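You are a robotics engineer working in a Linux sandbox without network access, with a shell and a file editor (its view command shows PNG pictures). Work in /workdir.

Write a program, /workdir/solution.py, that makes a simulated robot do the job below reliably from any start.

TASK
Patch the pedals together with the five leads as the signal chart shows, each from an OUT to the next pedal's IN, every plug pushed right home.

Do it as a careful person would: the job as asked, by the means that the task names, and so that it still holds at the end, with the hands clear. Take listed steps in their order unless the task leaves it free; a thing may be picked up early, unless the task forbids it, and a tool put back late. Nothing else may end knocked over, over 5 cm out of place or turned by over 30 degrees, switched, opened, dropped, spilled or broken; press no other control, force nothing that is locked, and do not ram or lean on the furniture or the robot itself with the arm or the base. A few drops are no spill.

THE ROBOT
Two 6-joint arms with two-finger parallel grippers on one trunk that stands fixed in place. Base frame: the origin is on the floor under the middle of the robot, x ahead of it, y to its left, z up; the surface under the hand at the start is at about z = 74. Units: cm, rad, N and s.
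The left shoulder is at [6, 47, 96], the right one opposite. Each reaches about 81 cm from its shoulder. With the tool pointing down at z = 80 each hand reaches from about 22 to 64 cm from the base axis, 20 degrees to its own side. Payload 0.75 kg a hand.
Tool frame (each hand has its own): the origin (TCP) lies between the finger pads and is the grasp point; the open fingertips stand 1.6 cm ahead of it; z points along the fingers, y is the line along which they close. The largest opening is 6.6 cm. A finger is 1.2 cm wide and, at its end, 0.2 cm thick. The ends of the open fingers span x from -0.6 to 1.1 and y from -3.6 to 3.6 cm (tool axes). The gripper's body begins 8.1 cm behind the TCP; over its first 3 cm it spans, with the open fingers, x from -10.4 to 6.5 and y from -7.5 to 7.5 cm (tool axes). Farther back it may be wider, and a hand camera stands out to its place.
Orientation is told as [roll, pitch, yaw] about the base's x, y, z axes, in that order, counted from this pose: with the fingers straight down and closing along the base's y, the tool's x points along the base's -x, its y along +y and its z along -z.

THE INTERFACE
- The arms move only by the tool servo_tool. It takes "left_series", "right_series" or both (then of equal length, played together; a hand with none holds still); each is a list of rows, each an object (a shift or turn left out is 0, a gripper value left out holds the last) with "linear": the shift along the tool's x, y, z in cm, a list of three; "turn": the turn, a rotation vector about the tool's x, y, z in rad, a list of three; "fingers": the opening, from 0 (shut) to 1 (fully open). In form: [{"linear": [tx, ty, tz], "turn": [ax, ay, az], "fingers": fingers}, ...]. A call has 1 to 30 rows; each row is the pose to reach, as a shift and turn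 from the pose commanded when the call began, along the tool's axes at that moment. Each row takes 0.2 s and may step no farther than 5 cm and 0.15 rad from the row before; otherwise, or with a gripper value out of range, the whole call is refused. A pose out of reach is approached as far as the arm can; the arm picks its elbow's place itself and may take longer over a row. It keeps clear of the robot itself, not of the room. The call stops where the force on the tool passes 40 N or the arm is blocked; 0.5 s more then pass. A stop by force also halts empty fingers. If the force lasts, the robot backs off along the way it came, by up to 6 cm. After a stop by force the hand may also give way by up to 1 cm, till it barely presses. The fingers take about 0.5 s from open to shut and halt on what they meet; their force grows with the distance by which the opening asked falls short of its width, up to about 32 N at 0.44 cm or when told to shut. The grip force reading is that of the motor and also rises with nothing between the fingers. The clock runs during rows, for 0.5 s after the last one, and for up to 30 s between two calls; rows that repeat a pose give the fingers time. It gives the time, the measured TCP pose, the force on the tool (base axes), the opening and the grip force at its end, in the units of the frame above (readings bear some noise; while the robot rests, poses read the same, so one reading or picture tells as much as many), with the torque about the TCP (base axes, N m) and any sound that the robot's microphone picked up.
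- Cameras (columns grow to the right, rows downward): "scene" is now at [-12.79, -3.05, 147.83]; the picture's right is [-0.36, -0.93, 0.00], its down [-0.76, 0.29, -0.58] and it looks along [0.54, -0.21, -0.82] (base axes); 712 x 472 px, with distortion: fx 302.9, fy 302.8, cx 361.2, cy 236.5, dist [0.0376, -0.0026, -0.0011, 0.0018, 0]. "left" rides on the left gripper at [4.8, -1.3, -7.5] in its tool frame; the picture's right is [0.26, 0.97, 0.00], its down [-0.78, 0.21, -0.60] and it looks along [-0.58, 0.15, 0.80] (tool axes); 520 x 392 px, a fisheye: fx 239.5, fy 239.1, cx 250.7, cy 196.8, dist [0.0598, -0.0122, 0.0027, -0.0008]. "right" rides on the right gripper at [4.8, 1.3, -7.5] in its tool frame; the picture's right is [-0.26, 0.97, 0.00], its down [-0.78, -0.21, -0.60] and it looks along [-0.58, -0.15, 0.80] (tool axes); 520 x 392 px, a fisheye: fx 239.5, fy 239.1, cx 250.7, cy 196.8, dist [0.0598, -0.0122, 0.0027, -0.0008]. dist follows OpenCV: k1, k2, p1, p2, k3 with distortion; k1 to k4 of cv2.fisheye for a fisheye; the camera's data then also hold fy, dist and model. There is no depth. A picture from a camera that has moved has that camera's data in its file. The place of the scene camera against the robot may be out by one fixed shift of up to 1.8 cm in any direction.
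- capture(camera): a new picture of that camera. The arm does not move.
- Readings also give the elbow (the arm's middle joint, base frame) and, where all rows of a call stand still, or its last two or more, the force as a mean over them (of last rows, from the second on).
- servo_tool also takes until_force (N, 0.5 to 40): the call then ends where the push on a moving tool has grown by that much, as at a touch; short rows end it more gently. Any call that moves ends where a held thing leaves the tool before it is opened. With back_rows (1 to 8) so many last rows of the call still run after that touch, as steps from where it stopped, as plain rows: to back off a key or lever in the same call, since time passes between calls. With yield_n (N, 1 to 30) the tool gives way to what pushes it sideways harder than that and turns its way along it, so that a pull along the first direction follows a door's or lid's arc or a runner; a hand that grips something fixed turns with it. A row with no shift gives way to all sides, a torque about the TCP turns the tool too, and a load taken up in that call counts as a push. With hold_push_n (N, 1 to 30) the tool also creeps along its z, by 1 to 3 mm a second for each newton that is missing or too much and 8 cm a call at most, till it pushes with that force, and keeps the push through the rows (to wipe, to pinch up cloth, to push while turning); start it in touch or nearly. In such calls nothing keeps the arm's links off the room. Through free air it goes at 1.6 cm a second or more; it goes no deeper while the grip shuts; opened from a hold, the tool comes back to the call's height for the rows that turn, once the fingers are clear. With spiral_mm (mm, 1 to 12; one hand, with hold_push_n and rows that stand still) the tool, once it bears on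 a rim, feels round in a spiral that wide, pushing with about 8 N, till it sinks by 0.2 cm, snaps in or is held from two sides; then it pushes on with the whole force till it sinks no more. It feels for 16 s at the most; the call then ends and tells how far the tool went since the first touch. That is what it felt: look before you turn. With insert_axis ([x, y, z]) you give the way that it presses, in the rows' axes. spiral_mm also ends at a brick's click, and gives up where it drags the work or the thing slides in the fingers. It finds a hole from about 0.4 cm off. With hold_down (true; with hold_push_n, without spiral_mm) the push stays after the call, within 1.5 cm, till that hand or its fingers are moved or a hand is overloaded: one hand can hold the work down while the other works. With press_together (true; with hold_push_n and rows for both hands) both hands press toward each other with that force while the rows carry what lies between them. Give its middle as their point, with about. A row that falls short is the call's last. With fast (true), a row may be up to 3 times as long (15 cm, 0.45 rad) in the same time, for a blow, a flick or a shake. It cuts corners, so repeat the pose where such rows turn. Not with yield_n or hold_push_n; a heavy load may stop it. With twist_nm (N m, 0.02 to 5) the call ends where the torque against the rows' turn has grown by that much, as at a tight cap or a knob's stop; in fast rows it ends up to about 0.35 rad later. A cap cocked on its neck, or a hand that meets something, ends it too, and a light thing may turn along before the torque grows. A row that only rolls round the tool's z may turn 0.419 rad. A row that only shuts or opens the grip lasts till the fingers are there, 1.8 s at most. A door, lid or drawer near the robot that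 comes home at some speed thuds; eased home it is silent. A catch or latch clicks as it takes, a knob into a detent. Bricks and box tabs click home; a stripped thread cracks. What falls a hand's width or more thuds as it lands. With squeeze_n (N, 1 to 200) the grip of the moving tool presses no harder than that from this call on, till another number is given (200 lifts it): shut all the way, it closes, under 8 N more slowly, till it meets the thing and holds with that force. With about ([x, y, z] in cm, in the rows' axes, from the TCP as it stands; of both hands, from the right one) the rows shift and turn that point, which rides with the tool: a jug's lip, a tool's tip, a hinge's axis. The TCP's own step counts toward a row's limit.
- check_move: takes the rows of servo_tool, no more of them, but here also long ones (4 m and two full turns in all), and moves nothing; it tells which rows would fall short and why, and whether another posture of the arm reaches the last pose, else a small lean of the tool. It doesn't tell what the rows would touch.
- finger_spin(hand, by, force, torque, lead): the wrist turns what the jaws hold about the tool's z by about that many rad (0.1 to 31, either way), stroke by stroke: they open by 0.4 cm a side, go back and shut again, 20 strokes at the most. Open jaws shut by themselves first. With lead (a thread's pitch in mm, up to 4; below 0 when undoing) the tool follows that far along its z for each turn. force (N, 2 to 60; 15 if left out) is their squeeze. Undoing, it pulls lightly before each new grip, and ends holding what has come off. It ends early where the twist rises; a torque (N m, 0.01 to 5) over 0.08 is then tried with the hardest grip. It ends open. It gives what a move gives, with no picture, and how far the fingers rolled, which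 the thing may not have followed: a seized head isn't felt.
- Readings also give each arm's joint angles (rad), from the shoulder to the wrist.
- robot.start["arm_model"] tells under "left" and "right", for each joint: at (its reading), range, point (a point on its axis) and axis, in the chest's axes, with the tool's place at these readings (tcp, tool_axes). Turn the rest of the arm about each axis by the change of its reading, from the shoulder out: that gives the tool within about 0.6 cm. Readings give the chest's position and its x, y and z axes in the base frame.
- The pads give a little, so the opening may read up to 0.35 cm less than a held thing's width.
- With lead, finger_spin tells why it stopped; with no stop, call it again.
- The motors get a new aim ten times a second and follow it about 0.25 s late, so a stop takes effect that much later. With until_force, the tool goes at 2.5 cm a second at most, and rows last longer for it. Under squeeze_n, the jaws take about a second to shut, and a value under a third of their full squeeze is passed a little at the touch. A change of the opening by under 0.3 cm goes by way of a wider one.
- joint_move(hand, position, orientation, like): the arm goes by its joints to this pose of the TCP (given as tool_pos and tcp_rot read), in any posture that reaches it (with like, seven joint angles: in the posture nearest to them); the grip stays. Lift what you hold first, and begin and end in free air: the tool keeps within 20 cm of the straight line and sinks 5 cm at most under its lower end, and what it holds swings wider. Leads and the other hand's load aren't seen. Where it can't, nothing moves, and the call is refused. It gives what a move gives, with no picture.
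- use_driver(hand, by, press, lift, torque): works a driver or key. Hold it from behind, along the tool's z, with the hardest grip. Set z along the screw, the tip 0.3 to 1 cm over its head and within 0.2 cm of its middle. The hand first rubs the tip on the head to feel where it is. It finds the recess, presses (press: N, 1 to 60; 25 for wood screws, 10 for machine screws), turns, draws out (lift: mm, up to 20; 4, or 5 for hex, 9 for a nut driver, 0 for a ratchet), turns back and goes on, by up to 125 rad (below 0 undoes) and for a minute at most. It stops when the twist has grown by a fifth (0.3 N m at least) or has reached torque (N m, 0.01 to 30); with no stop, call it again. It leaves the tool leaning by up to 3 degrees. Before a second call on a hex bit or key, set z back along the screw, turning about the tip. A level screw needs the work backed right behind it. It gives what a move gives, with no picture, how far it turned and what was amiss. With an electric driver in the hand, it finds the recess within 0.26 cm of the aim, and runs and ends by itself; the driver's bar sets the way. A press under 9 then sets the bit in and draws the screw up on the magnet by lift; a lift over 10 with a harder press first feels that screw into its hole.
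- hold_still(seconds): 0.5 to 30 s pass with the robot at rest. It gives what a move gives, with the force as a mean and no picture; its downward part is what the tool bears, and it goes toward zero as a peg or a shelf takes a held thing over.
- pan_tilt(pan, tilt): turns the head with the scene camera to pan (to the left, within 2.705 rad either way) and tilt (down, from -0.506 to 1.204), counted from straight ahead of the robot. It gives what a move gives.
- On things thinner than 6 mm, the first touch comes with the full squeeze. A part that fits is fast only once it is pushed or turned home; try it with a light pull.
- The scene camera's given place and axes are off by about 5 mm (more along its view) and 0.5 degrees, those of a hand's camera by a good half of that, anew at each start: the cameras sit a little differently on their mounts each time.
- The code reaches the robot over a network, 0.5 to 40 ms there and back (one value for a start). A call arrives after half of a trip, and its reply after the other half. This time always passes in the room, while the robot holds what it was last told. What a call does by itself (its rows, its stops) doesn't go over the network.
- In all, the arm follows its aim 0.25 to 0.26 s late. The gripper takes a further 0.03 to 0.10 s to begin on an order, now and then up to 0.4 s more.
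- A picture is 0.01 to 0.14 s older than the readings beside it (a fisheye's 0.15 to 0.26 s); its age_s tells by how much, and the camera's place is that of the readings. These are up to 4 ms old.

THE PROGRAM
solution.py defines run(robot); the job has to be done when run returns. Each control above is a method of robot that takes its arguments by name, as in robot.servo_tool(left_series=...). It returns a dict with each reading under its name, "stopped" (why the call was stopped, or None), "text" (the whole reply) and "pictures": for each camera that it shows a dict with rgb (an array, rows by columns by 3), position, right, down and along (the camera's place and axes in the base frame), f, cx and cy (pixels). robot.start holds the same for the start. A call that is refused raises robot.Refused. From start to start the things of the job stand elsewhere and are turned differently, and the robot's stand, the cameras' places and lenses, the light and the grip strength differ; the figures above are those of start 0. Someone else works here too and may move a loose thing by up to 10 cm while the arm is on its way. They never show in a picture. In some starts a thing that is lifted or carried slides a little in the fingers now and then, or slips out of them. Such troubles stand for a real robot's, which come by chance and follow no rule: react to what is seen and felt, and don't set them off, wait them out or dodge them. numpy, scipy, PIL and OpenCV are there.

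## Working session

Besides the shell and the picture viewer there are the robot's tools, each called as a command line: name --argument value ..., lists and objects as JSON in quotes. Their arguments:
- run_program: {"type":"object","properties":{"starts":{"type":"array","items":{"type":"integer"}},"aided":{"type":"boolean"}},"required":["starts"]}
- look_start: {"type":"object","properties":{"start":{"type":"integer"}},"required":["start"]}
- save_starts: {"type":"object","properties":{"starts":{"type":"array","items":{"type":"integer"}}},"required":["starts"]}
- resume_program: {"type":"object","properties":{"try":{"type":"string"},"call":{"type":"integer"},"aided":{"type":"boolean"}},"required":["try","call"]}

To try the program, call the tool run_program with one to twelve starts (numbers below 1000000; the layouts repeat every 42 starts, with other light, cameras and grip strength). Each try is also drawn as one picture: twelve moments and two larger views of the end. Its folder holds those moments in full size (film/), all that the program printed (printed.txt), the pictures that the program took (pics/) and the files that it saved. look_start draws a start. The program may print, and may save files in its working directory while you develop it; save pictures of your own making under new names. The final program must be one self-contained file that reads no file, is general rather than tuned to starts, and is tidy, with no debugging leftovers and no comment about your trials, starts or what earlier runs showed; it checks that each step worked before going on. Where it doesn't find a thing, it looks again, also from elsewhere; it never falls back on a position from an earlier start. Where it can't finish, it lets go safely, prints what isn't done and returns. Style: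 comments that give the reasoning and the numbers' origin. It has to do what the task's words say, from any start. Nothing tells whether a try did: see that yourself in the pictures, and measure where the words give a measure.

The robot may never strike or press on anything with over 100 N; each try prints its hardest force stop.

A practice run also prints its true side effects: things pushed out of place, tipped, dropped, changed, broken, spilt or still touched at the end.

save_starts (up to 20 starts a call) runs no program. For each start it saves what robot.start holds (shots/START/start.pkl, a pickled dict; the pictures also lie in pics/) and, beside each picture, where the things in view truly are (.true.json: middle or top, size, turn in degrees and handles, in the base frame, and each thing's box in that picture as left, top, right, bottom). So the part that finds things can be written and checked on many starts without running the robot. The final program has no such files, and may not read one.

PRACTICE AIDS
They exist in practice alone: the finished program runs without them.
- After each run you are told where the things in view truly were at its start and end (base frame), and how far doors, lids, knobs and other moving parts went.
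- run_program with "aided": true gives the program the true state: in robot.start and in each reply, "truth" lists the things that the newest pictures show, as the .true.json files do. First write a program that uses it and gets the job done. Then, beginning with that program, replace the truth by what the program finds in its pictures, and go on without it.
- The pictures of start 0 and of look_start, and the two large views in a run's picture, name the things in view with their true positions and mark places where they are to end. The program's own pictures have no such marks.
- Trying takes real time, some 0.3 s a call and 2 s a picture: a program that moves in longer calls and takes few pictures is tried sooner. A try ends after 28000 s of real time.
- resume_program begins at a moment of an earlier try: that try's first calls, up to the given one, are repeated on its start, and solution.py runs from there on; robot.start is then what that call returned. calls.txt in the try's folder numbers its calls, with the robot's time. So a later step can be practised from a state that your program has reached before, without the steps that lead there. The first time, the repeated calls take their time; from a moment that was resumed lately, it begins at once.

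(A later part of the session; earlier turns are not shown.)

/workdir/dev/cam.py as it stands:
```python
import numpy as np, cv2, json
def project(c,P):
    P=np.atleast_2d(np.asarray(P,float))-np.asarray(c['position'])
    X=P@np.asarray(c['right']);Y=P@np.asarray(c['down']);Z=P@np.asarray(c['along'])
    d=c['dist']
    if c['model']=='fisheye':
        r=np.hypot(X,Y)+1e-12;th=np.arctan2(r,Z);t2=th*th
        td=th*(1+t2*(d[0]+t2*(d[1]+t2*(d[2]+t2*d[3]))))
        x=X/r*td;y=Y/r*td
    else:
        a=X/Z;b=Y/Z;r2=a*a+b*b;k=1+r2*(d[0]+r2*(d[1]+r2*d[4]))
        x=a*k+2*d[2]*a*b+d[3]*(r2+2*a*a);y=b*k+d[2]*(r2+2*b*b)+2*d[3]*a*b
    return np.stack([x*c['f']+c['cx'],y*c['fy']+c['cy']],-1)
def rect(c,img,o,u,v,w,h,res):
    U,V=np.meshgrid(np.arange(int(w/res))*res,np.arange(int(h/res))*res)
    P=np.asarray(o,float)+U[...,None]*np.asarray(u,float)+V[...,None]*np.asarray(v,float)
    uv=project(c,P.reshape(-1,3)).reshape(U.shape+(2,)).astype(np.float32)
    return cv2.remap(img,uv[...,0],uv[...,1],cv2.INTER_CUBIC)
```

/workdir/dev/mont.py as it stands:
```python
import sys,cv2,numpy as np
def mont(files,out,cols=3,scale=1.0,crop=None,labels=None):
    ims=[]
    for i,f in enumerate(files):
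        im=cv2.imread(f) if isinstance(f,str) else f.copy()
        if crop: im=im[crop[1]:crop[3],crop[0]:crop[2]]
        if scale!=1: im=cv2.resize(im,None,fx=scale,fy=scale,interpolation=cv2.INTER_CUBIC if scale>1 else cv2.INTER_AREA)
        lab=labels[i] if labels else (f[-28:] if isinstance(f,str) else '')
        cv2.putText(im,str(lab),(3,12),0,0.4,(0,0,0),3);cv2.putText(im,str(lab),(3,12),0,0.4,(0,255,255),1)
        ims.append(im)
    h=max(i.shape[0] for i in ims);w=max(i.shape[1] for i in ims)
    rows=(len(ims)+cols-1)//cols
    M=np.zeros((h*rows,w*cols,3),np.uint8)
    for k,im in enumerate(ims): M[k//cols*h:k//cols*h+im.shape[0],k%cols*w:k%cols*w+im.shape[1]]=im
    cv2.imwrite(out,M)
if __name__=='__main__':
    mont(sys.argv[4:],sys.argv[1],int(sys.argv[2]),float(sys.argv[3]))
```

View /workdir/tmp/a.png

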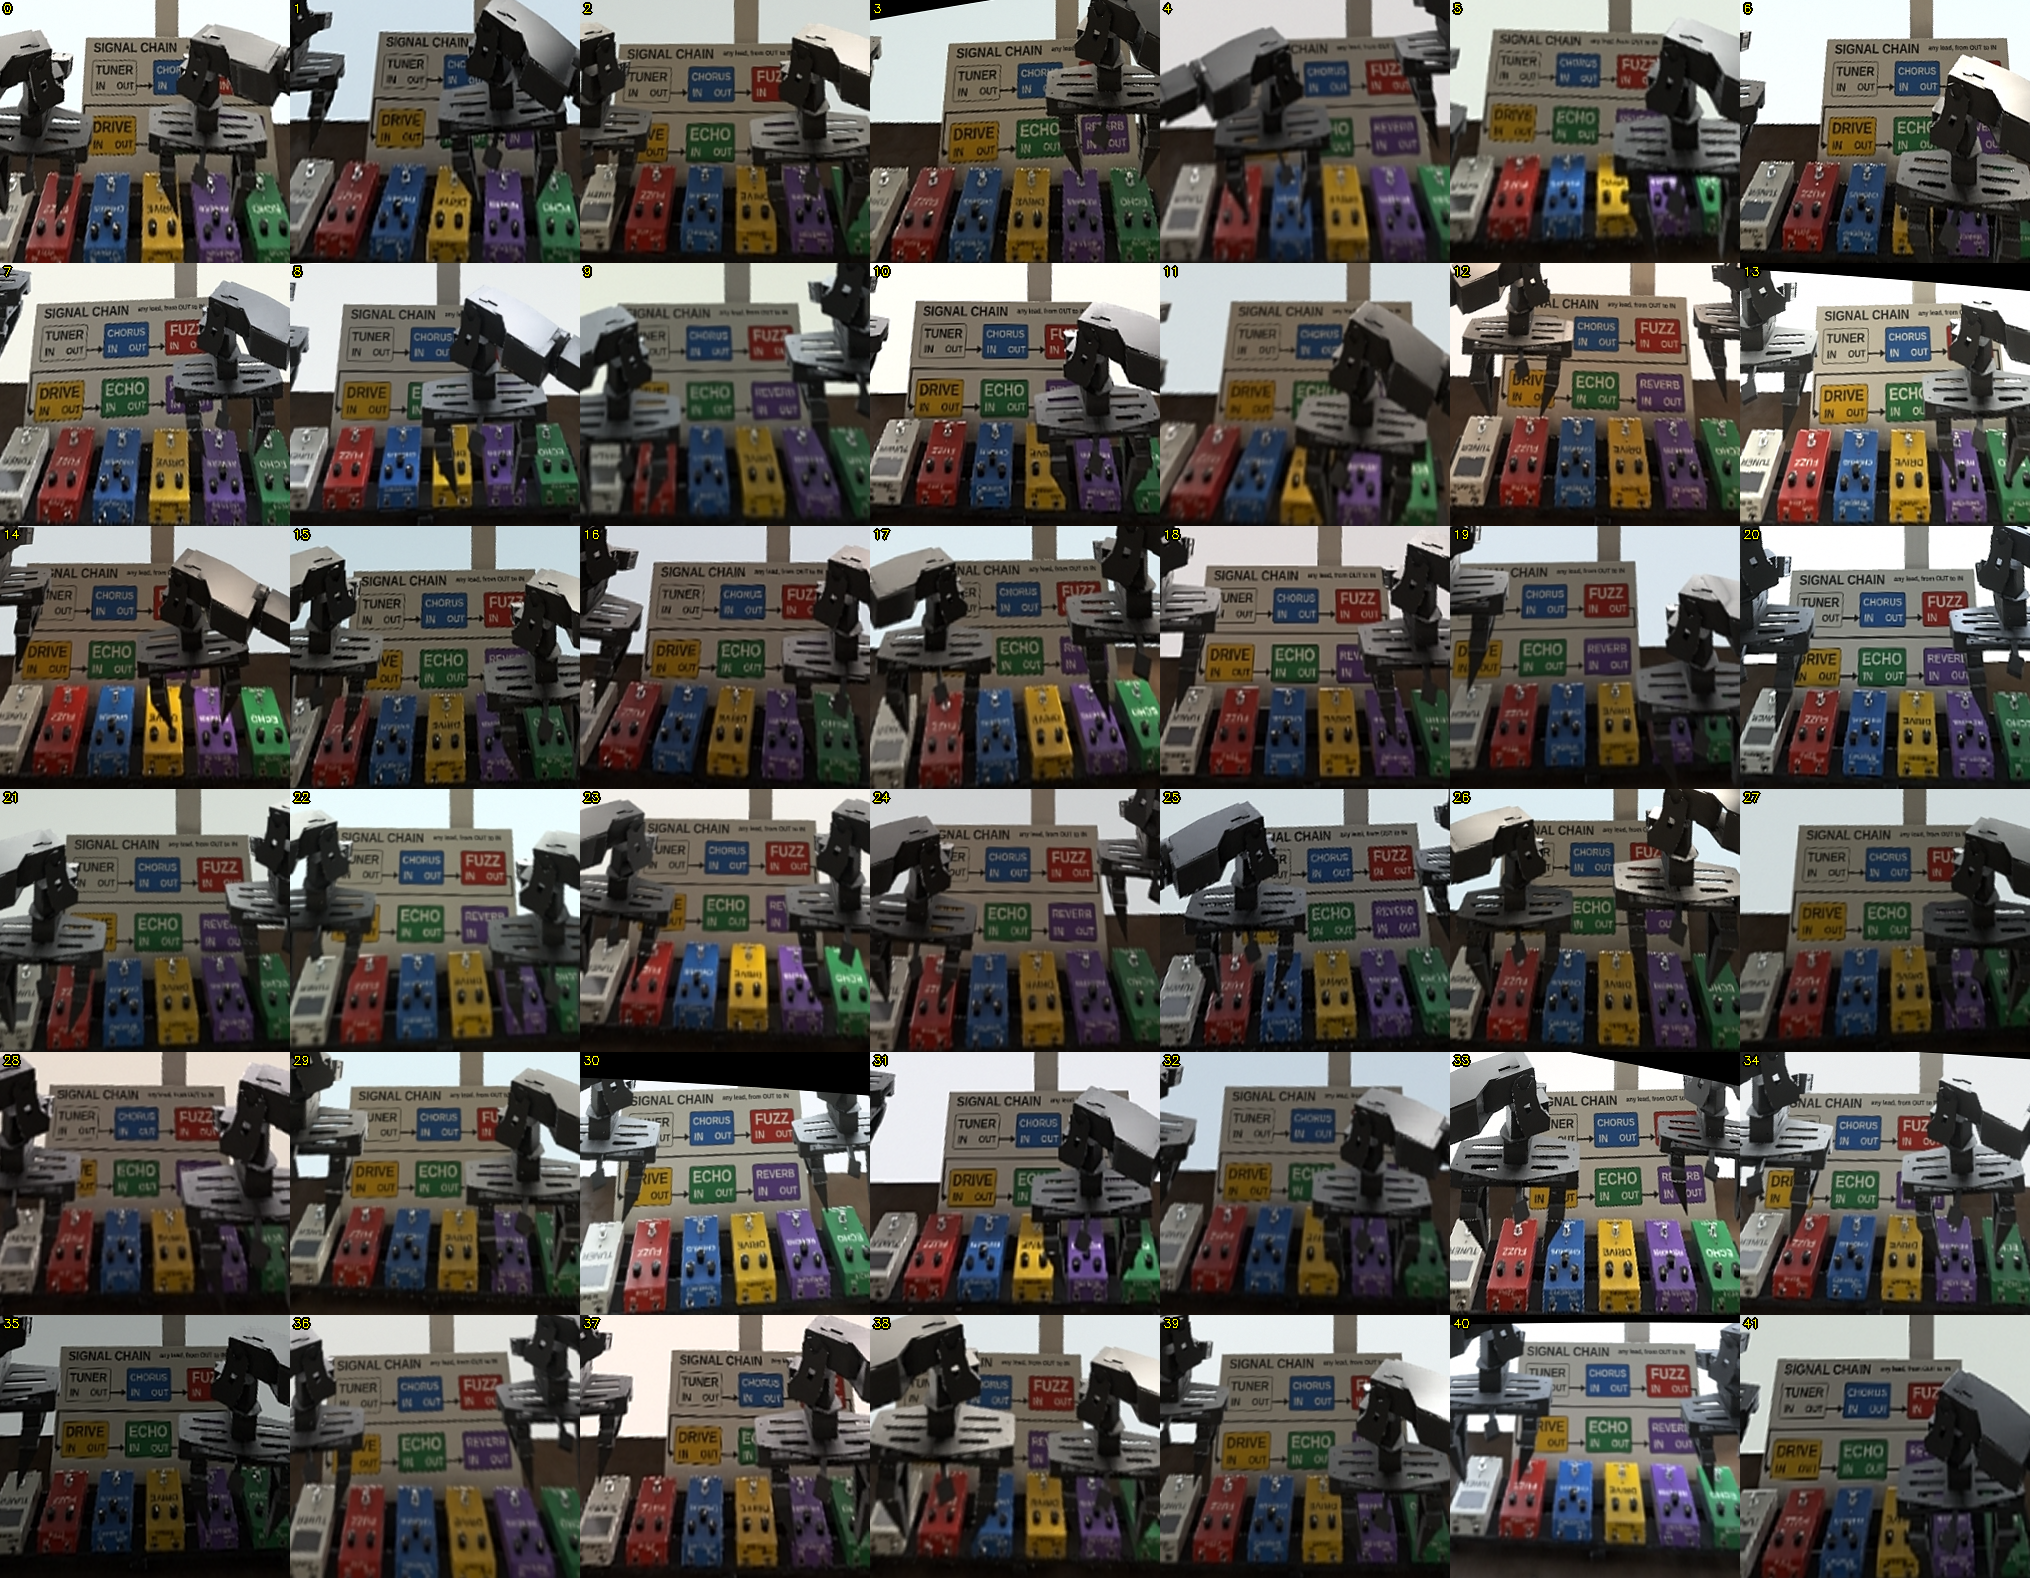

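View /workdir/tmp/b.png

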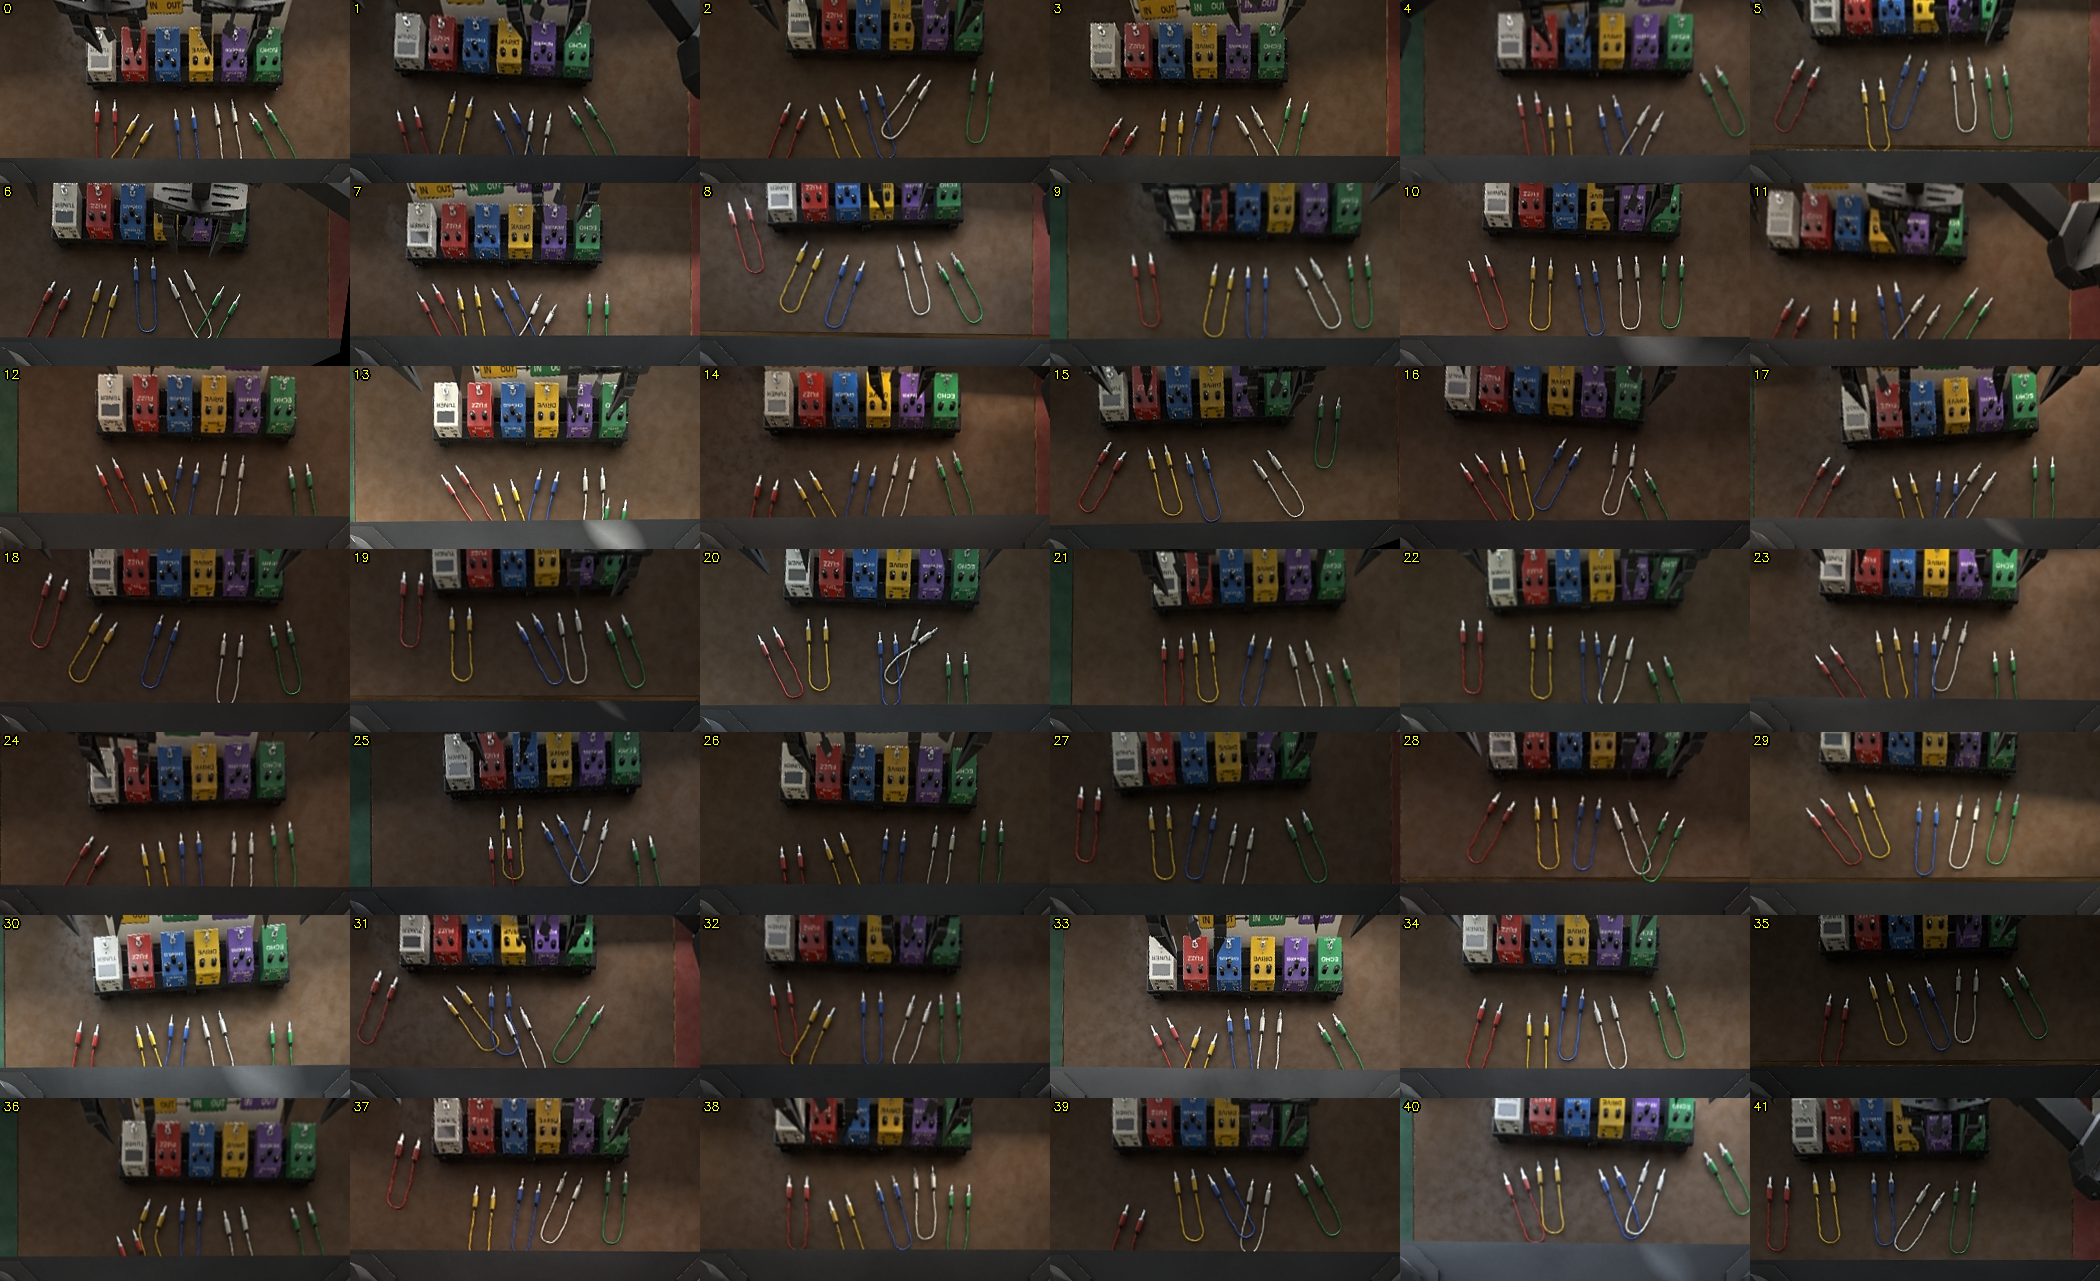

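```bash
cd /workdir; cat > dev/base.py <<'E'
import numpy as np, cv2, pickle, time
from scipy.spatial.transform import Rotation as Rot
R0=np.diag([-1.,1.,-1.])
def rpy2R(r): return Rot.from_euler('xyz',r).as_matrix()@R0
def R2rpy(R): return Rot.from_matrix(R@R0).as_euler('xyz')
def ori(pitch=0,yaw=0,roll=0): return rpy2R(np.radians([roll,-pitch,yaw]))
class Bot:
    def __init__(s,robot):
        s.r=robot;s.last=robot.start;s.log=[('start',{},robot.start)]
        s.cmd={h:s.pose(h) for h in('left','right')}
    def pose(s,h): return np.array(s.last[h+'_tool_pos'],float),rpy2R(s.last[h+'_tcp_rot'])
    def call(s,name,**k):
        t=time.time()
        o=getattr(s.r,name)(**k)
        s.log.append((name,k,o))
        if 'left_tool_pos' in o: s.last=o
        s.dt=time.time()-t
        return o
    def rows(s,h,p,R,step=3.,n=None,fingers=None,hold=0):
        p0,Rc=s.cmd[h]
        d=Rc.T@(np.asarray(p)-p0);rv=Rot.from_matrix(Rc.T@R).as_rotvec()
        n=n or int(max(1,np.ceil(np.linalg.norm(d)/step),np.ceil(np.linalg.norm(rv)/.12)))
        rows=[{'linear':(d*i/n).tolist(),'turn':(rv*i/n).tolist()} for i in list(range(1,n+1))+[n]*hold]
        if fingers is not None:
            for r in rows: r['fingers']=fingers
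        return rows
    def move(s,h,p,R=None,step=3.,n=None,fingers=None,hold=0,**k):
        if R is None: R=s.cmd[h][1]
        p=np.asarray(p,float)
        o=s.call('servo_tool',**{h+'_series':s.rows(h,p,R,step,n,fingers,hold)},**k)
        s.cmd[h]=(p,R)
        pm,Rm=s.pose(h)
        print(len(s.log)-1,h,'t',o['time'],'cmd',p.round(2),'err',(pm-p).round(2),'rot',np.degrees(Rot.from_matrix(Rm@R.T).as_rotvec()).round(1),'F',o[h+'_force'],'open',o[h+'_opening'],o[h+'_finger_force'],o['stopped'],list(o.get('pictures',{})),round(s.dt,1))
        return o
    def snap(s,c):
        o=s.call('capture',camera=c);print(len(s.log)-1,'capture',c,round(s.dt,1));return o['pictures'][c]
    def save(s): pickle.dump(s.log,open('log.pkl','wb'))
E
cat > dev/e1.py <<'E'
def run(robot):
    b=Bot(robot)
    try:
        o=b.move('left',[33,35,99],ori(0))
        print(o['text']); print(o.keys())
        o=b.move('right',[33,-7,86],ori(0))
        b.snap('right')
        b.move('right',[33,-7,82],ori(30));print(b.snap('right').keys()); print(b.log[-1][2]['text'])
        b.move('right',[38,-7,80],ori(30));b.snap('right')
        b.move('right',[38,-16,80],ori(30));b.snap('right')
        b.move('right',[38,2,80],ori(30));b.snap('right')
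        b.move('right',[38,2,80],ori(0),fingers=0.2);b.snap('right')
        b.move('right',[38,2,80],ori(45),fingers=0.0);b.snap('right')
        b.move('right',[34,0.5,78],ori(0),fingers=0.5);b.snap('right')
        b.move('right',[33,-35,99],ori(0),fingers=1)
        b.call('pan_tilt',pan=0,tilt=0.85); print(b.log[-1][2]['text'])
        b.snap('scene')
        b.move('left',[36,20,81],ori(30));b.snap('left')
        b.move('left',[36,11,81],ori(30));b.snap('left')
    finally: b.save()
E
cat dev/base.py dev/e1.py > solution.py
```

```text
(no output)
```

run_program --starts '[0]' --aided true

```text
start 0: the program ran to its end; ended at 23 s after 24 calls; force stops 0; side effects: none; picture: runs/005_start0/film.png
truly, at the start (base frame, cm): red patch lead middle [23.9, 21.6, 74.3]; red plug middle [35.6, 24.2, 74.6], turned -91.0 degrees; red plug middle [35.8, 18.9, 74.6], turned -89.0 degrees; yellow patch lead middle [20.6, 17.3, 74.5]; yellow plug middle [32.0, 13.3, 74.7], turned -120.0 degrees; yellow plug middle [29.3, 9.2, 74.6], turned -122.0 degrees; blue patch lead middle [21.8, -3.4, 74.3]; blue plug middle [33.2, 0.5, 74.6], turned -83.0 degrees; blue plug middle [33.8, -4.6, 74.6], turned -83.0 degrees; white patch lead middle [24.0, -15.9, 74.3]; white plug middle [35.2, -11.5, 74.6], turned -81.0 degrees; white plug middle [36.0, -16.7, 74.6], turned -81.0 degrees; green patch lead middle [23.9, -31.3, 74.3]; green plug middle [32.7, -23.0, 74.6], turned -59.0 degrees; green plug middle [35.4, -27.5, 74.6], turned -59.0 degrees; pedalboard middle [48.4, -2.1, 78.5], turned -90.0 degrees
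truly, at the end (base frame, cm): red patch lead middle [23.9, 21.6, 74.3]; red plug middle [35.6, 24.2, 74.6], turned -91.0 degrees; red plug middle [35.8, 18.9, 74.6], turned -89.0 degrees; yellow patch lead middle [20.6, 17.3, 74.5]; yellow plug middle [32.0, 13.3, 74.7], turned -120.0 degrees; yellow plug middle [29.3, 9.2, 74.6], turned -122.0 degrees; blue patch lead middle [21.8, -3.4, 74.3]; blue plug middle [33.2, 0.5, 74.6], turned -83.0 degrees; blue plug middle [33.8, -4.6, 74.6], turned -83.0 degrees; white patch lead middle [24.0, -15.9, 74.3]; white plug middle [35.2, -11.5, 74.6], turned -81.0 degrees; white plug middle [36.0, -16.7, 74.6], turned -81.0 degrees; green patch lead middle [23.9, -31.3, 74.3]; green plug middle [32.7, -23.0, 74.6], turned -59.0 degrees; green plug middle [35.4, -27.5, 74.6], turned -59.0 degrees; pedalboard middle [48.4, -2.1, 78.5], turned -90.0 degrees
 a turn about the tool's z of", 'chest position', 'chest axes', 'head pan, tilt', 'truth', 'pictures'])
2 right t 3.7 cmd [33. -7. 86.] err [ 0.06 -0.08  0.63] rot [ 0.  -0.2  0.1] F [-4.1, -8.1, 2.1] open 6.6 0.2 None [] 1.5
3 capture right 2.1
4 right t 5.4 cmd [33. -7. 82.] err [0.25 0.16 0.19] rot [ 0.   0.1 -0.6] F [4.0, 8.0, 2.0] open 6.6 0.1 None [] 1.7
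5 capture right 2.4
dict_keys(['position', 'right', 'down', 'along', 'f', 'cx', 'cy', 'fy', 'dist', 'model', 'age_s', 'rgb'])
taken
6 right t 6.4 cmd [38. -7. 80.] err [-0.24 -0.12  0.46] rot [-0.1  0.  -0.5] F [-7.3, -14.1, 3.9] open 6.6 0.1 None [] 1.4
7 capture right 1.8
8 right t 7.5 cmd [ 38. -16.  80.] err [-0.1   0.05 -0.79] rot [-0.8  0.7 -0.4] F [6.5, 11.8, -6.9] open 6.6 0.1 None [] 1.0
9 capture right 1.6
10 right t 9.3 cmd [38.  2. 80.] err [ 0.12 -0.2   0.37] rot [ 0.1 -0.2 -0.2] F [-7.9, -19.5, 3.0] open 6.6 0.1 None [] 2.0
11 capture right 1.8
12 right t 10.8 cmd [38.  2. 80.] err [0.02 0.02 0.32] rot [ 0.1 -0.6  0.2] F [-17.0, -26.3, 0.0] open 1.3 0.0 None [] 1.2
13 capture right 2.3
14 right t 12.9 cmd [38.  2. 80.] err [ 0.19 -0.24 -1.05] rot [-1.1  0.6 -0.3] F [6.3, 16.3, -5.5] open 0.03 25.1 None [] 2.6
15 capture right 1.7
16 right t 14.9 cmd [34.   0.5 78. ] err [0.01 0.09 0.34] rot [ 0.  -0.5  0.1] F [-12.1, -20.9, 1.9] open 3.29 0.0 None [] 1.5
17 capture right 1.6
18 right t 18.3 cmd [ 33. -35.  99.] err [ 0.31  0.26 -0.25] rot [0.3 0.3 0.2] F [11.8, 5.7, 1.6] open 6.58 0.0 None [] 3.0
time: 19.5
left_tool_pos: [32.95, 34.98, 98.76]
left_tcp_rot: [-0.003, 0.012, 0.003]
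left_force: [5.1, -3.2, -0.2]
left_moment: [0.11, 0.13, 0.02]
left_opening: 6.58
left_finger_force: 0.0
left_joint angles: [0.414, -0.171, 0.0, 2.007, 0.01, 1.318, 0.414]
left_elbow: [6.61, 46.61, 126.64]
right_tool_pos: [33.28, -34.79, 98.79]
right_tcp_rot: [0.005, 0.007, 0.002]
right_force: [11.3, 6.4, 0.3]
right_moment: [0.04, -0.42, -0.04]
right_opening: 6.58
right_finger_force: 0.0
right_joint angles: [0.415, -0.164, 0.0, 1.998, 0.007, 1.311, 0.41]
right_elbow: [6.78, -46.73, 126.45]
chest position: [-0.0, 0.01, 96.01]
chest axes: [[1.0, 0.0, 0.0], [0.0, 1.0, 0.0], [0.0, 0.0, 1.0]]
head pan, tilt: [0.0, 0.85]
20 capture scene 1.5
21 left t 21.7 cmd [36. 20. 81.] err [0.08 0.36 0.49] rot [-0.4  0.2  0.7] F [-5.4, 9.2, 3.9] open 6.58 0.0 None [] 1.7
22 capture left 1.6
23 left t 22.9 cmd [36. 11. 81.] err [0.05 0.29 0.31] rot [-0.4 -0.2  0.1] F [-5.6, 11.9, 2.0] open 6.58 0.0 None [] 1.1
24 capture left 1.7
```

```bash
cd /workdir; ls -R runs/005_start0; head -c 3500 runs/005_start0/printed.txt; cat runs/005_start0/calls.txt | head -8; python3 dev/mont.py tmp/a.png 4 1 runs/005_start0/pics/*_{left,right}.png
```

```text
runs/005_start0:
calls.txt
film
film.png
log.pkl
pics
printed.txt
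solution.py

runs/005_start0/film:
00_0s.png
01_0s.png
02_5s.png
03_5s.png
04_11s.png
05_11s.png
06_18s.png
07_18s.png
08_20s.png
09_20s.png
10_23s.png
11_23s.png

runs/005_start0/pics:
000_left.json
000_left.png
000_right.json
000_right.png
000_scene.json
000_scene.png
003_right.json
003_right.png
006_right.json
006_right.png
008_right.json
008_right.png
010_right.json
010_right.png
012_right.json
012_right.png
015_right.json
015_right.png
017_right.json
017_right.png
019_right.json
019_right.png
023_scene.json
023_scene.png
025_left.json
025_left.png
027_left.json
027_left.png
1 left t 2.2 cmd [33. 35. 99.] err [ 0.05 -0.25 -0.22] rot [0.  0.9 0. ] F [11.2, -5.9, 4.4] open 6.58 0.0 None [] 1.8
time: 2.2
left_tool_pos: [33.05, 34.75, 98.78]
left_tcp_rot: [0.0, 0.016, 0.0]
left_force: [11.2, -5.9, 4.4]
left_moment: [0.19, 0.37, -0.04]
left_opening: 6.58
left_finger_force: 0.0
left_joint angles: [0.421, -0.164, 0.0, 1.998, 0.007, 1.321, 0.417]
left_elbow: [6.85, 46.74, 126.47]
right_tool_pos: [33.25, -12.26, 99.03]
right_tcp_rot: [-0.012, 0.007, 0.002]
right_force: [-1.4, -3.3, -2.3]
right_moment: [0.34, -0.17, 0.02]
right_opening: 6.6
right_finger_force: 0.1
right_joint angles: [0.906, 0.304, 0.0, 1.395, -0.002, 1.457, 0.904]
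right_elbow: [14.91, -35.3, 122.9]
left joints allow a turn about the tool's z of: [3.316, -2.618]
chest position: [-0.0, 0.01, 96.01]
chest axes: [[1.0, 0.0, 0.0], [0.0, 1.0, 0.0], [0.0, 0.0, 1.0]]
head pan, tilt: [-0.368, 0.956]
dict_keys(['stopped', 'text', 'time', 'left_tool_pos', 'left_tcp_rot', 'left_force', 'left_moment', 'left_opening', 'left_finger_force', 'left_joint angles', 'left_elbow', 'right_tool_pos', 'right_tcp_rot', 'right_force', 'right_moment', 'right_opening', 'right_finger_force', 'right_joint angles', 'right_elbow', "left joints allow a turn about the tool's z of", 'chest position', 'chest axes', 'head pan, tilt', 'truth', 'pictures'])
2 right t 3.7 cmd [33. -7. 86.] err [ 0.06 -0.08  0.63] rot [ 0.  -0.2  0.1] F [-4.1, -8.1, 2.1] open 6.6 0.2 None [] 1.5
3 capture right 2.1
4 right t 5.4 cmd [33. -7. 82.] err [0.25 0.16 0.19] rot [ 0.   0.1 -0.6] F [4.0, 8.0, 2.0] open 6.6 0.1 None [] 1.7
5 capture right 2.4
dict_keys(['position', 'right', 'down', 'along', 'f', 'cx', 'cy', 'fy', 'dist', 'model', 'age_s', 'rgb'])
taken
6 right t 6.4 cmd [38. -7. 80.] err [-0.24 -0.12  0.46] rot [-0.1  0.  -0.5] F [-7.3, -14.1, 3.9] open 6.6 0.1 None [] 1.4
7 capture right 1.8
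8 right t 7.5 cmd [ 38. -16.  80.] err [-0.1   0.05 -0.79] rot [-0.8  0.7 -0.4] F [6.5, 11.8, -6.9] open 6.6 0.1 None [] 1.0
9 capture right 1.6
10 right t 9.3 cmd [38.  2. 80.] err [ 0.12 -0.2   0.37] rot [ 0.1 -0.2 -0.2] F [-7.9, -19.5, 3.0] open 6.6 0.1 None [] 2.0
11 capture right 1.8
12 right t 10.8 cmd [38.  2. 80.] err [0.02 0.02 0.32] rot [ 0.1 -0.6  0.2] F [-17.0, -26.3, 0.0] open 1.3 0.0 None [] 1.2
13 capture right 2.3
14 right t 12.9 cmd [38.  2. 80.] err [ 0.19 -0.24 -1.05] rot [-1.1  0.6 -0.3] F [6.3, 16.3, -5.5] open 0.03 25.1 None [] 2.6
15 capture right 1.7
16 right t 14.9 cmd [34.   0.5 78. ] err [0.01 0.09 0.34] rot [ 0.  -0.5  0.1] F [-12.1, -20.9, 1.9] open 3.29 0.0 None [] 1.5
17 capture right 1.6
18 right t 18.3 cmd [ 33. -35.  99.] err [ 0.31  0.26 -0.25] rot [0.3 0.3 0.2] F [11.8, 5.7, 1.6] open 6.58 0.0 None [] 3.0
time: 19.5
left_tool_pos: [32.95, 34.98, 98.76]
left_tcp_rot: [-0.003, 0.012, 0.003]
left_force: [5.1, -3.2, -0.2]
left_moment: [0.11, 0.13, 0.02]
left_opening: 6.58
left_finger_force: 0.0
left_joint angles: [0.414, -0.171, 0.0, 2.007, 0.01, 1.318, 0.414]
left_elbow: [6.61, 46.61, 126.64]
right_tool_pos: [33.28, -34.79, 98.79]
right_tcp_rot: [0.005, 0.007, 0.002]
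right_force: [11.3, 6.4, 0.3]
right_moment: [0.04, -0.42, -0.04]
right_opening: 6.58
right_finger_force: 0.0
right_joint angles: [0.415, -0.164, 0.0, 1.998, 0.007, 1.311, 0.41]
right_elbow: [6.78, -46.73, 126.45]
chest position: [-0.0, 0.01, 96.01]
chest axes: [[1.0, 0.0, 0.0], [0.0, 1.0, 0.0], [0.0, 0.0, 1.0]]
head pan, tilt: [0.0, 0.85]
20 capture scene 1.5
21 left t 21.7 cmd [36. 20. 81.] err [0.08 0.36 0.49] rot 1 2.2 s servo_tool
2 3.7 s servo_tool
3 3.7 s capture
4 5.4 s servo_tool
5 5.4 s capture
6 6.4 s servo_tool
7 6.4 s capture
8 7.5 s servo_tool
```

View /workdir/tmp/a.png

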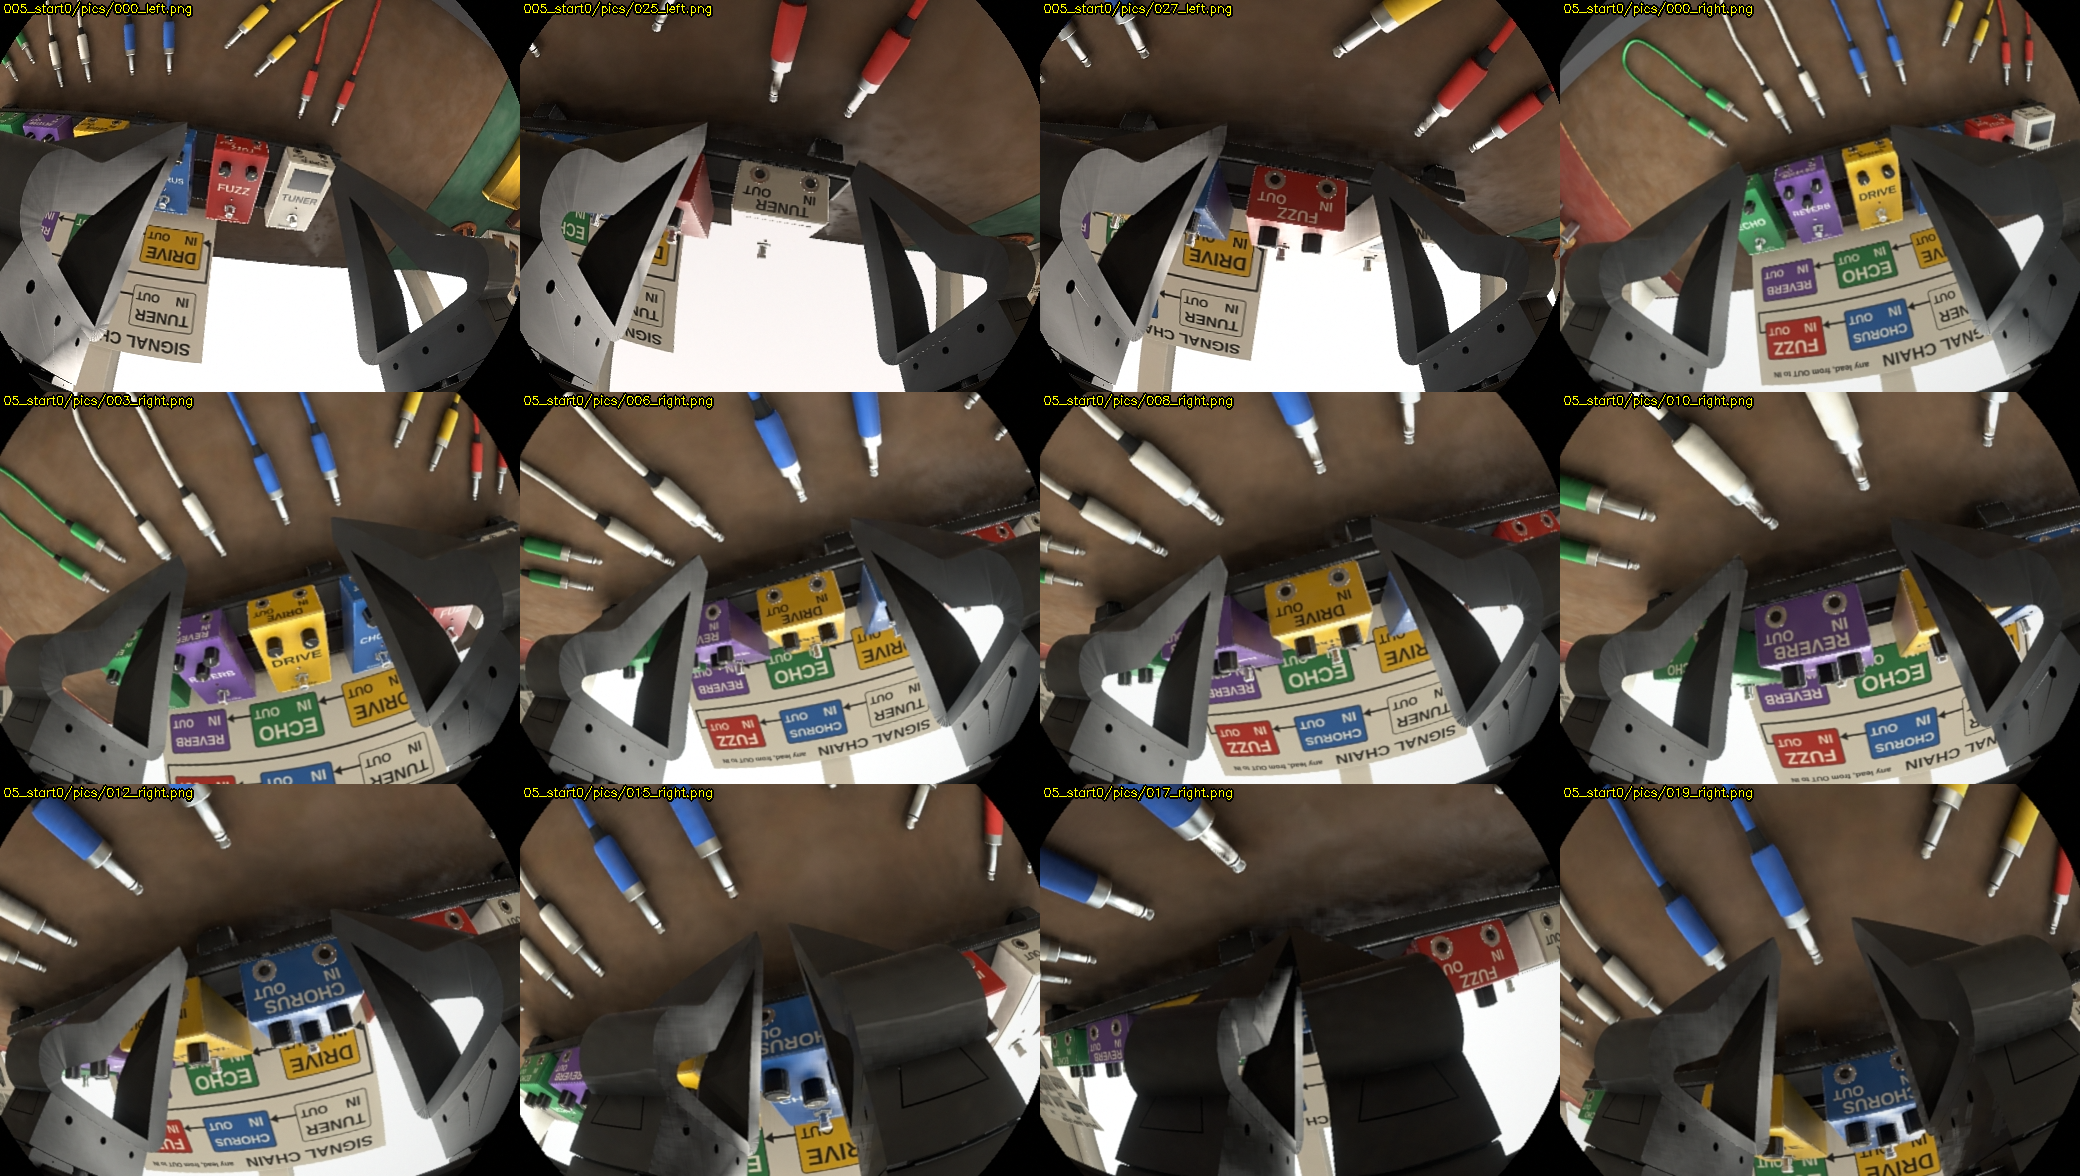

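View /workdir/runs/005_start0/film.png

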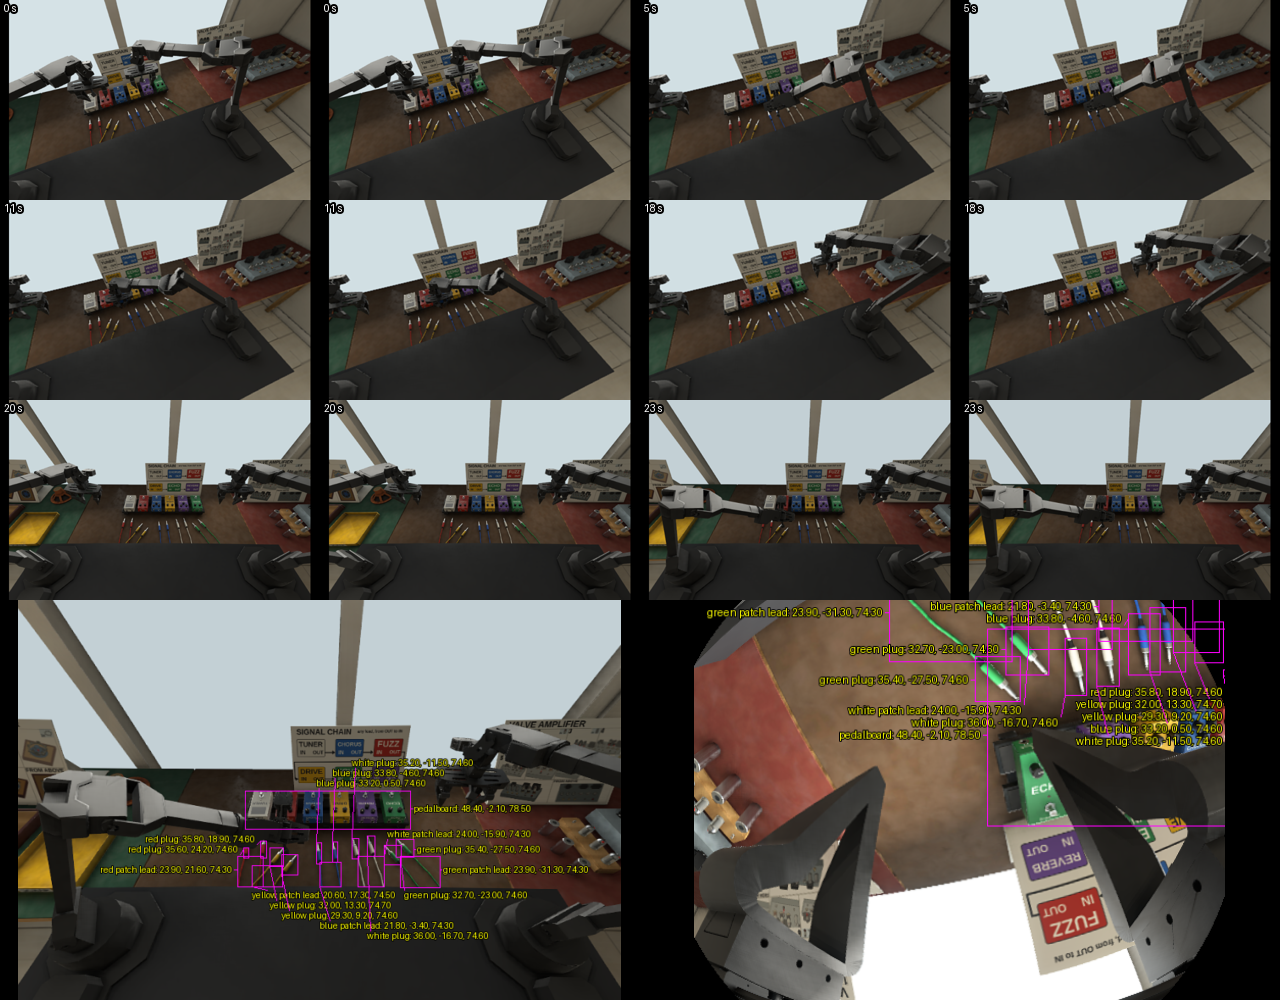

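```bash
cd /workdir; cat > dev/a.py <<'E'
import sys;sys.path.insert(0,'dev')
from cam import *;from mont import mont
import pickle
L=pickle.load(open('runs/005_start0/log.pkl','rb'))
ims=[]
for i,h,y in [(22,'left',21.5),(24,'left',12),(11,'right',2.5),(7,'right',-7),(9,'right',-16)]:
    c=L[i][2]['pictures'][h];im=c['rgb'][...,::-1].copy()
    ims.append(rect(c,im,[42.6,y+7,84],[0,-1,0],[0,0,-1],14,12,0.025))
c=L[13][2]['pictures']['right'];im=c['rgb'][...,::-1].copy()
ims.append(rect(c,im,[39,5,74.65],[0,-1,0],[-1,0,0],14,12,0.025))
mont(ims,'tmp/a.png',3,1)
c=L[20][2]['pictures']['scene'];im=c['rgb'][...,::-1].copy()
cv2.imwrite('tmp/b.png',cv2.resize(im[100:380],None,fx=2.8,fy=2.8,interpolation=cv2.INTER_CUBIC))
print(L[13][2]['truth'] if 'truth' in L[13][2] else L[13][2].keys())
E
python3 dev/a.py | cut -c1-1500
```

```text
[{'name': 'red patch lead', 'centre': [23.9, 21.6, 74.3], 'corners': [[31.5, 18.9, 74.6], [31.3, 24.3, 74.6], [18.3, 23.6, 74.2], [17.8, 19.8, 74.2]], 'top_z': 74.7}, {'name': 'red plug', 'centre': [35.6, 24.2, 74.6], 'size': [1.3, 1.3, 7.0], 'yaw': -91.0, 'tilt': 90, 'foot_top_z': [74.0, 75.3]}, {'name': 'red plug', 'centre': [35.8, 18.9, 74.6], 'size': [1.3, 1.3, 7.0], 'yaw': -89.0, 'tilt': 90, 'foot_top_z': [74.0, 75.3]}, {'name': 'yellow patch lead', 'centre': [20.6, 17.3, 74.5], 'corners': [[28.3, 15.4, 74.7], [16.9, 21.7, 74.7], [14.6, 18.7, 74.3], [25.6, 11.4, 74.6]], 'top_z': 74.8}, {'name': 'yellow plug', 'centre': [32.0, 13.3, 74.7], 'size': [1.3, 1.3, 7.0], 'yaw': -120.0, 'tilt': 89, 'foot_top_z': [73.9, 75.4]}, {'name': 'yellow plug', 'centre': [29.3, 9.2, 74.6], 'size': [1.3, 1.3, 7.0], 'yaw': -122.0, 'tilt': 90, 'foot_top_z': [74.0, 75.3]}, {'name': 'blue patch lead', 'centre': [21.8, -3.4, 74.3], 'corners': [[29.6, -5.1, 74.6],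 [29.0, 0.0, 74.6], [15.5, -2.4, 74.2], [15.8, -5.9, 74.2]], 'top_z': 74.7}, {'name': 'blue plug', 'centre': [33.2, 0.5, 74.6], 'size': [1.3, 1.3, 7.0], 'yaw': -83.0, 'tilt': 90, 'foot_top_z': [74.0, 75.3]}, {'name': 'blue plug', 'centre': [33.8, -4.6, 74.6], 'size': [1.3, 1.3, 7.0], 'yaw': -83.0, 'tilt': 90, 'foot_top_z': [74.0, 75.3]}, {'name': 'white patch lead', 'centre': [24.0, -15.9, 74.3], 'corners': [[31.8, -17.4, 74.6], [30.9, -12.2, 74.6], [18.0, -14.8, 74.2], [18.5, -18.4, 74.2]], 'top_z': 74.7}, {'name': 'white plug', 'centre'
```

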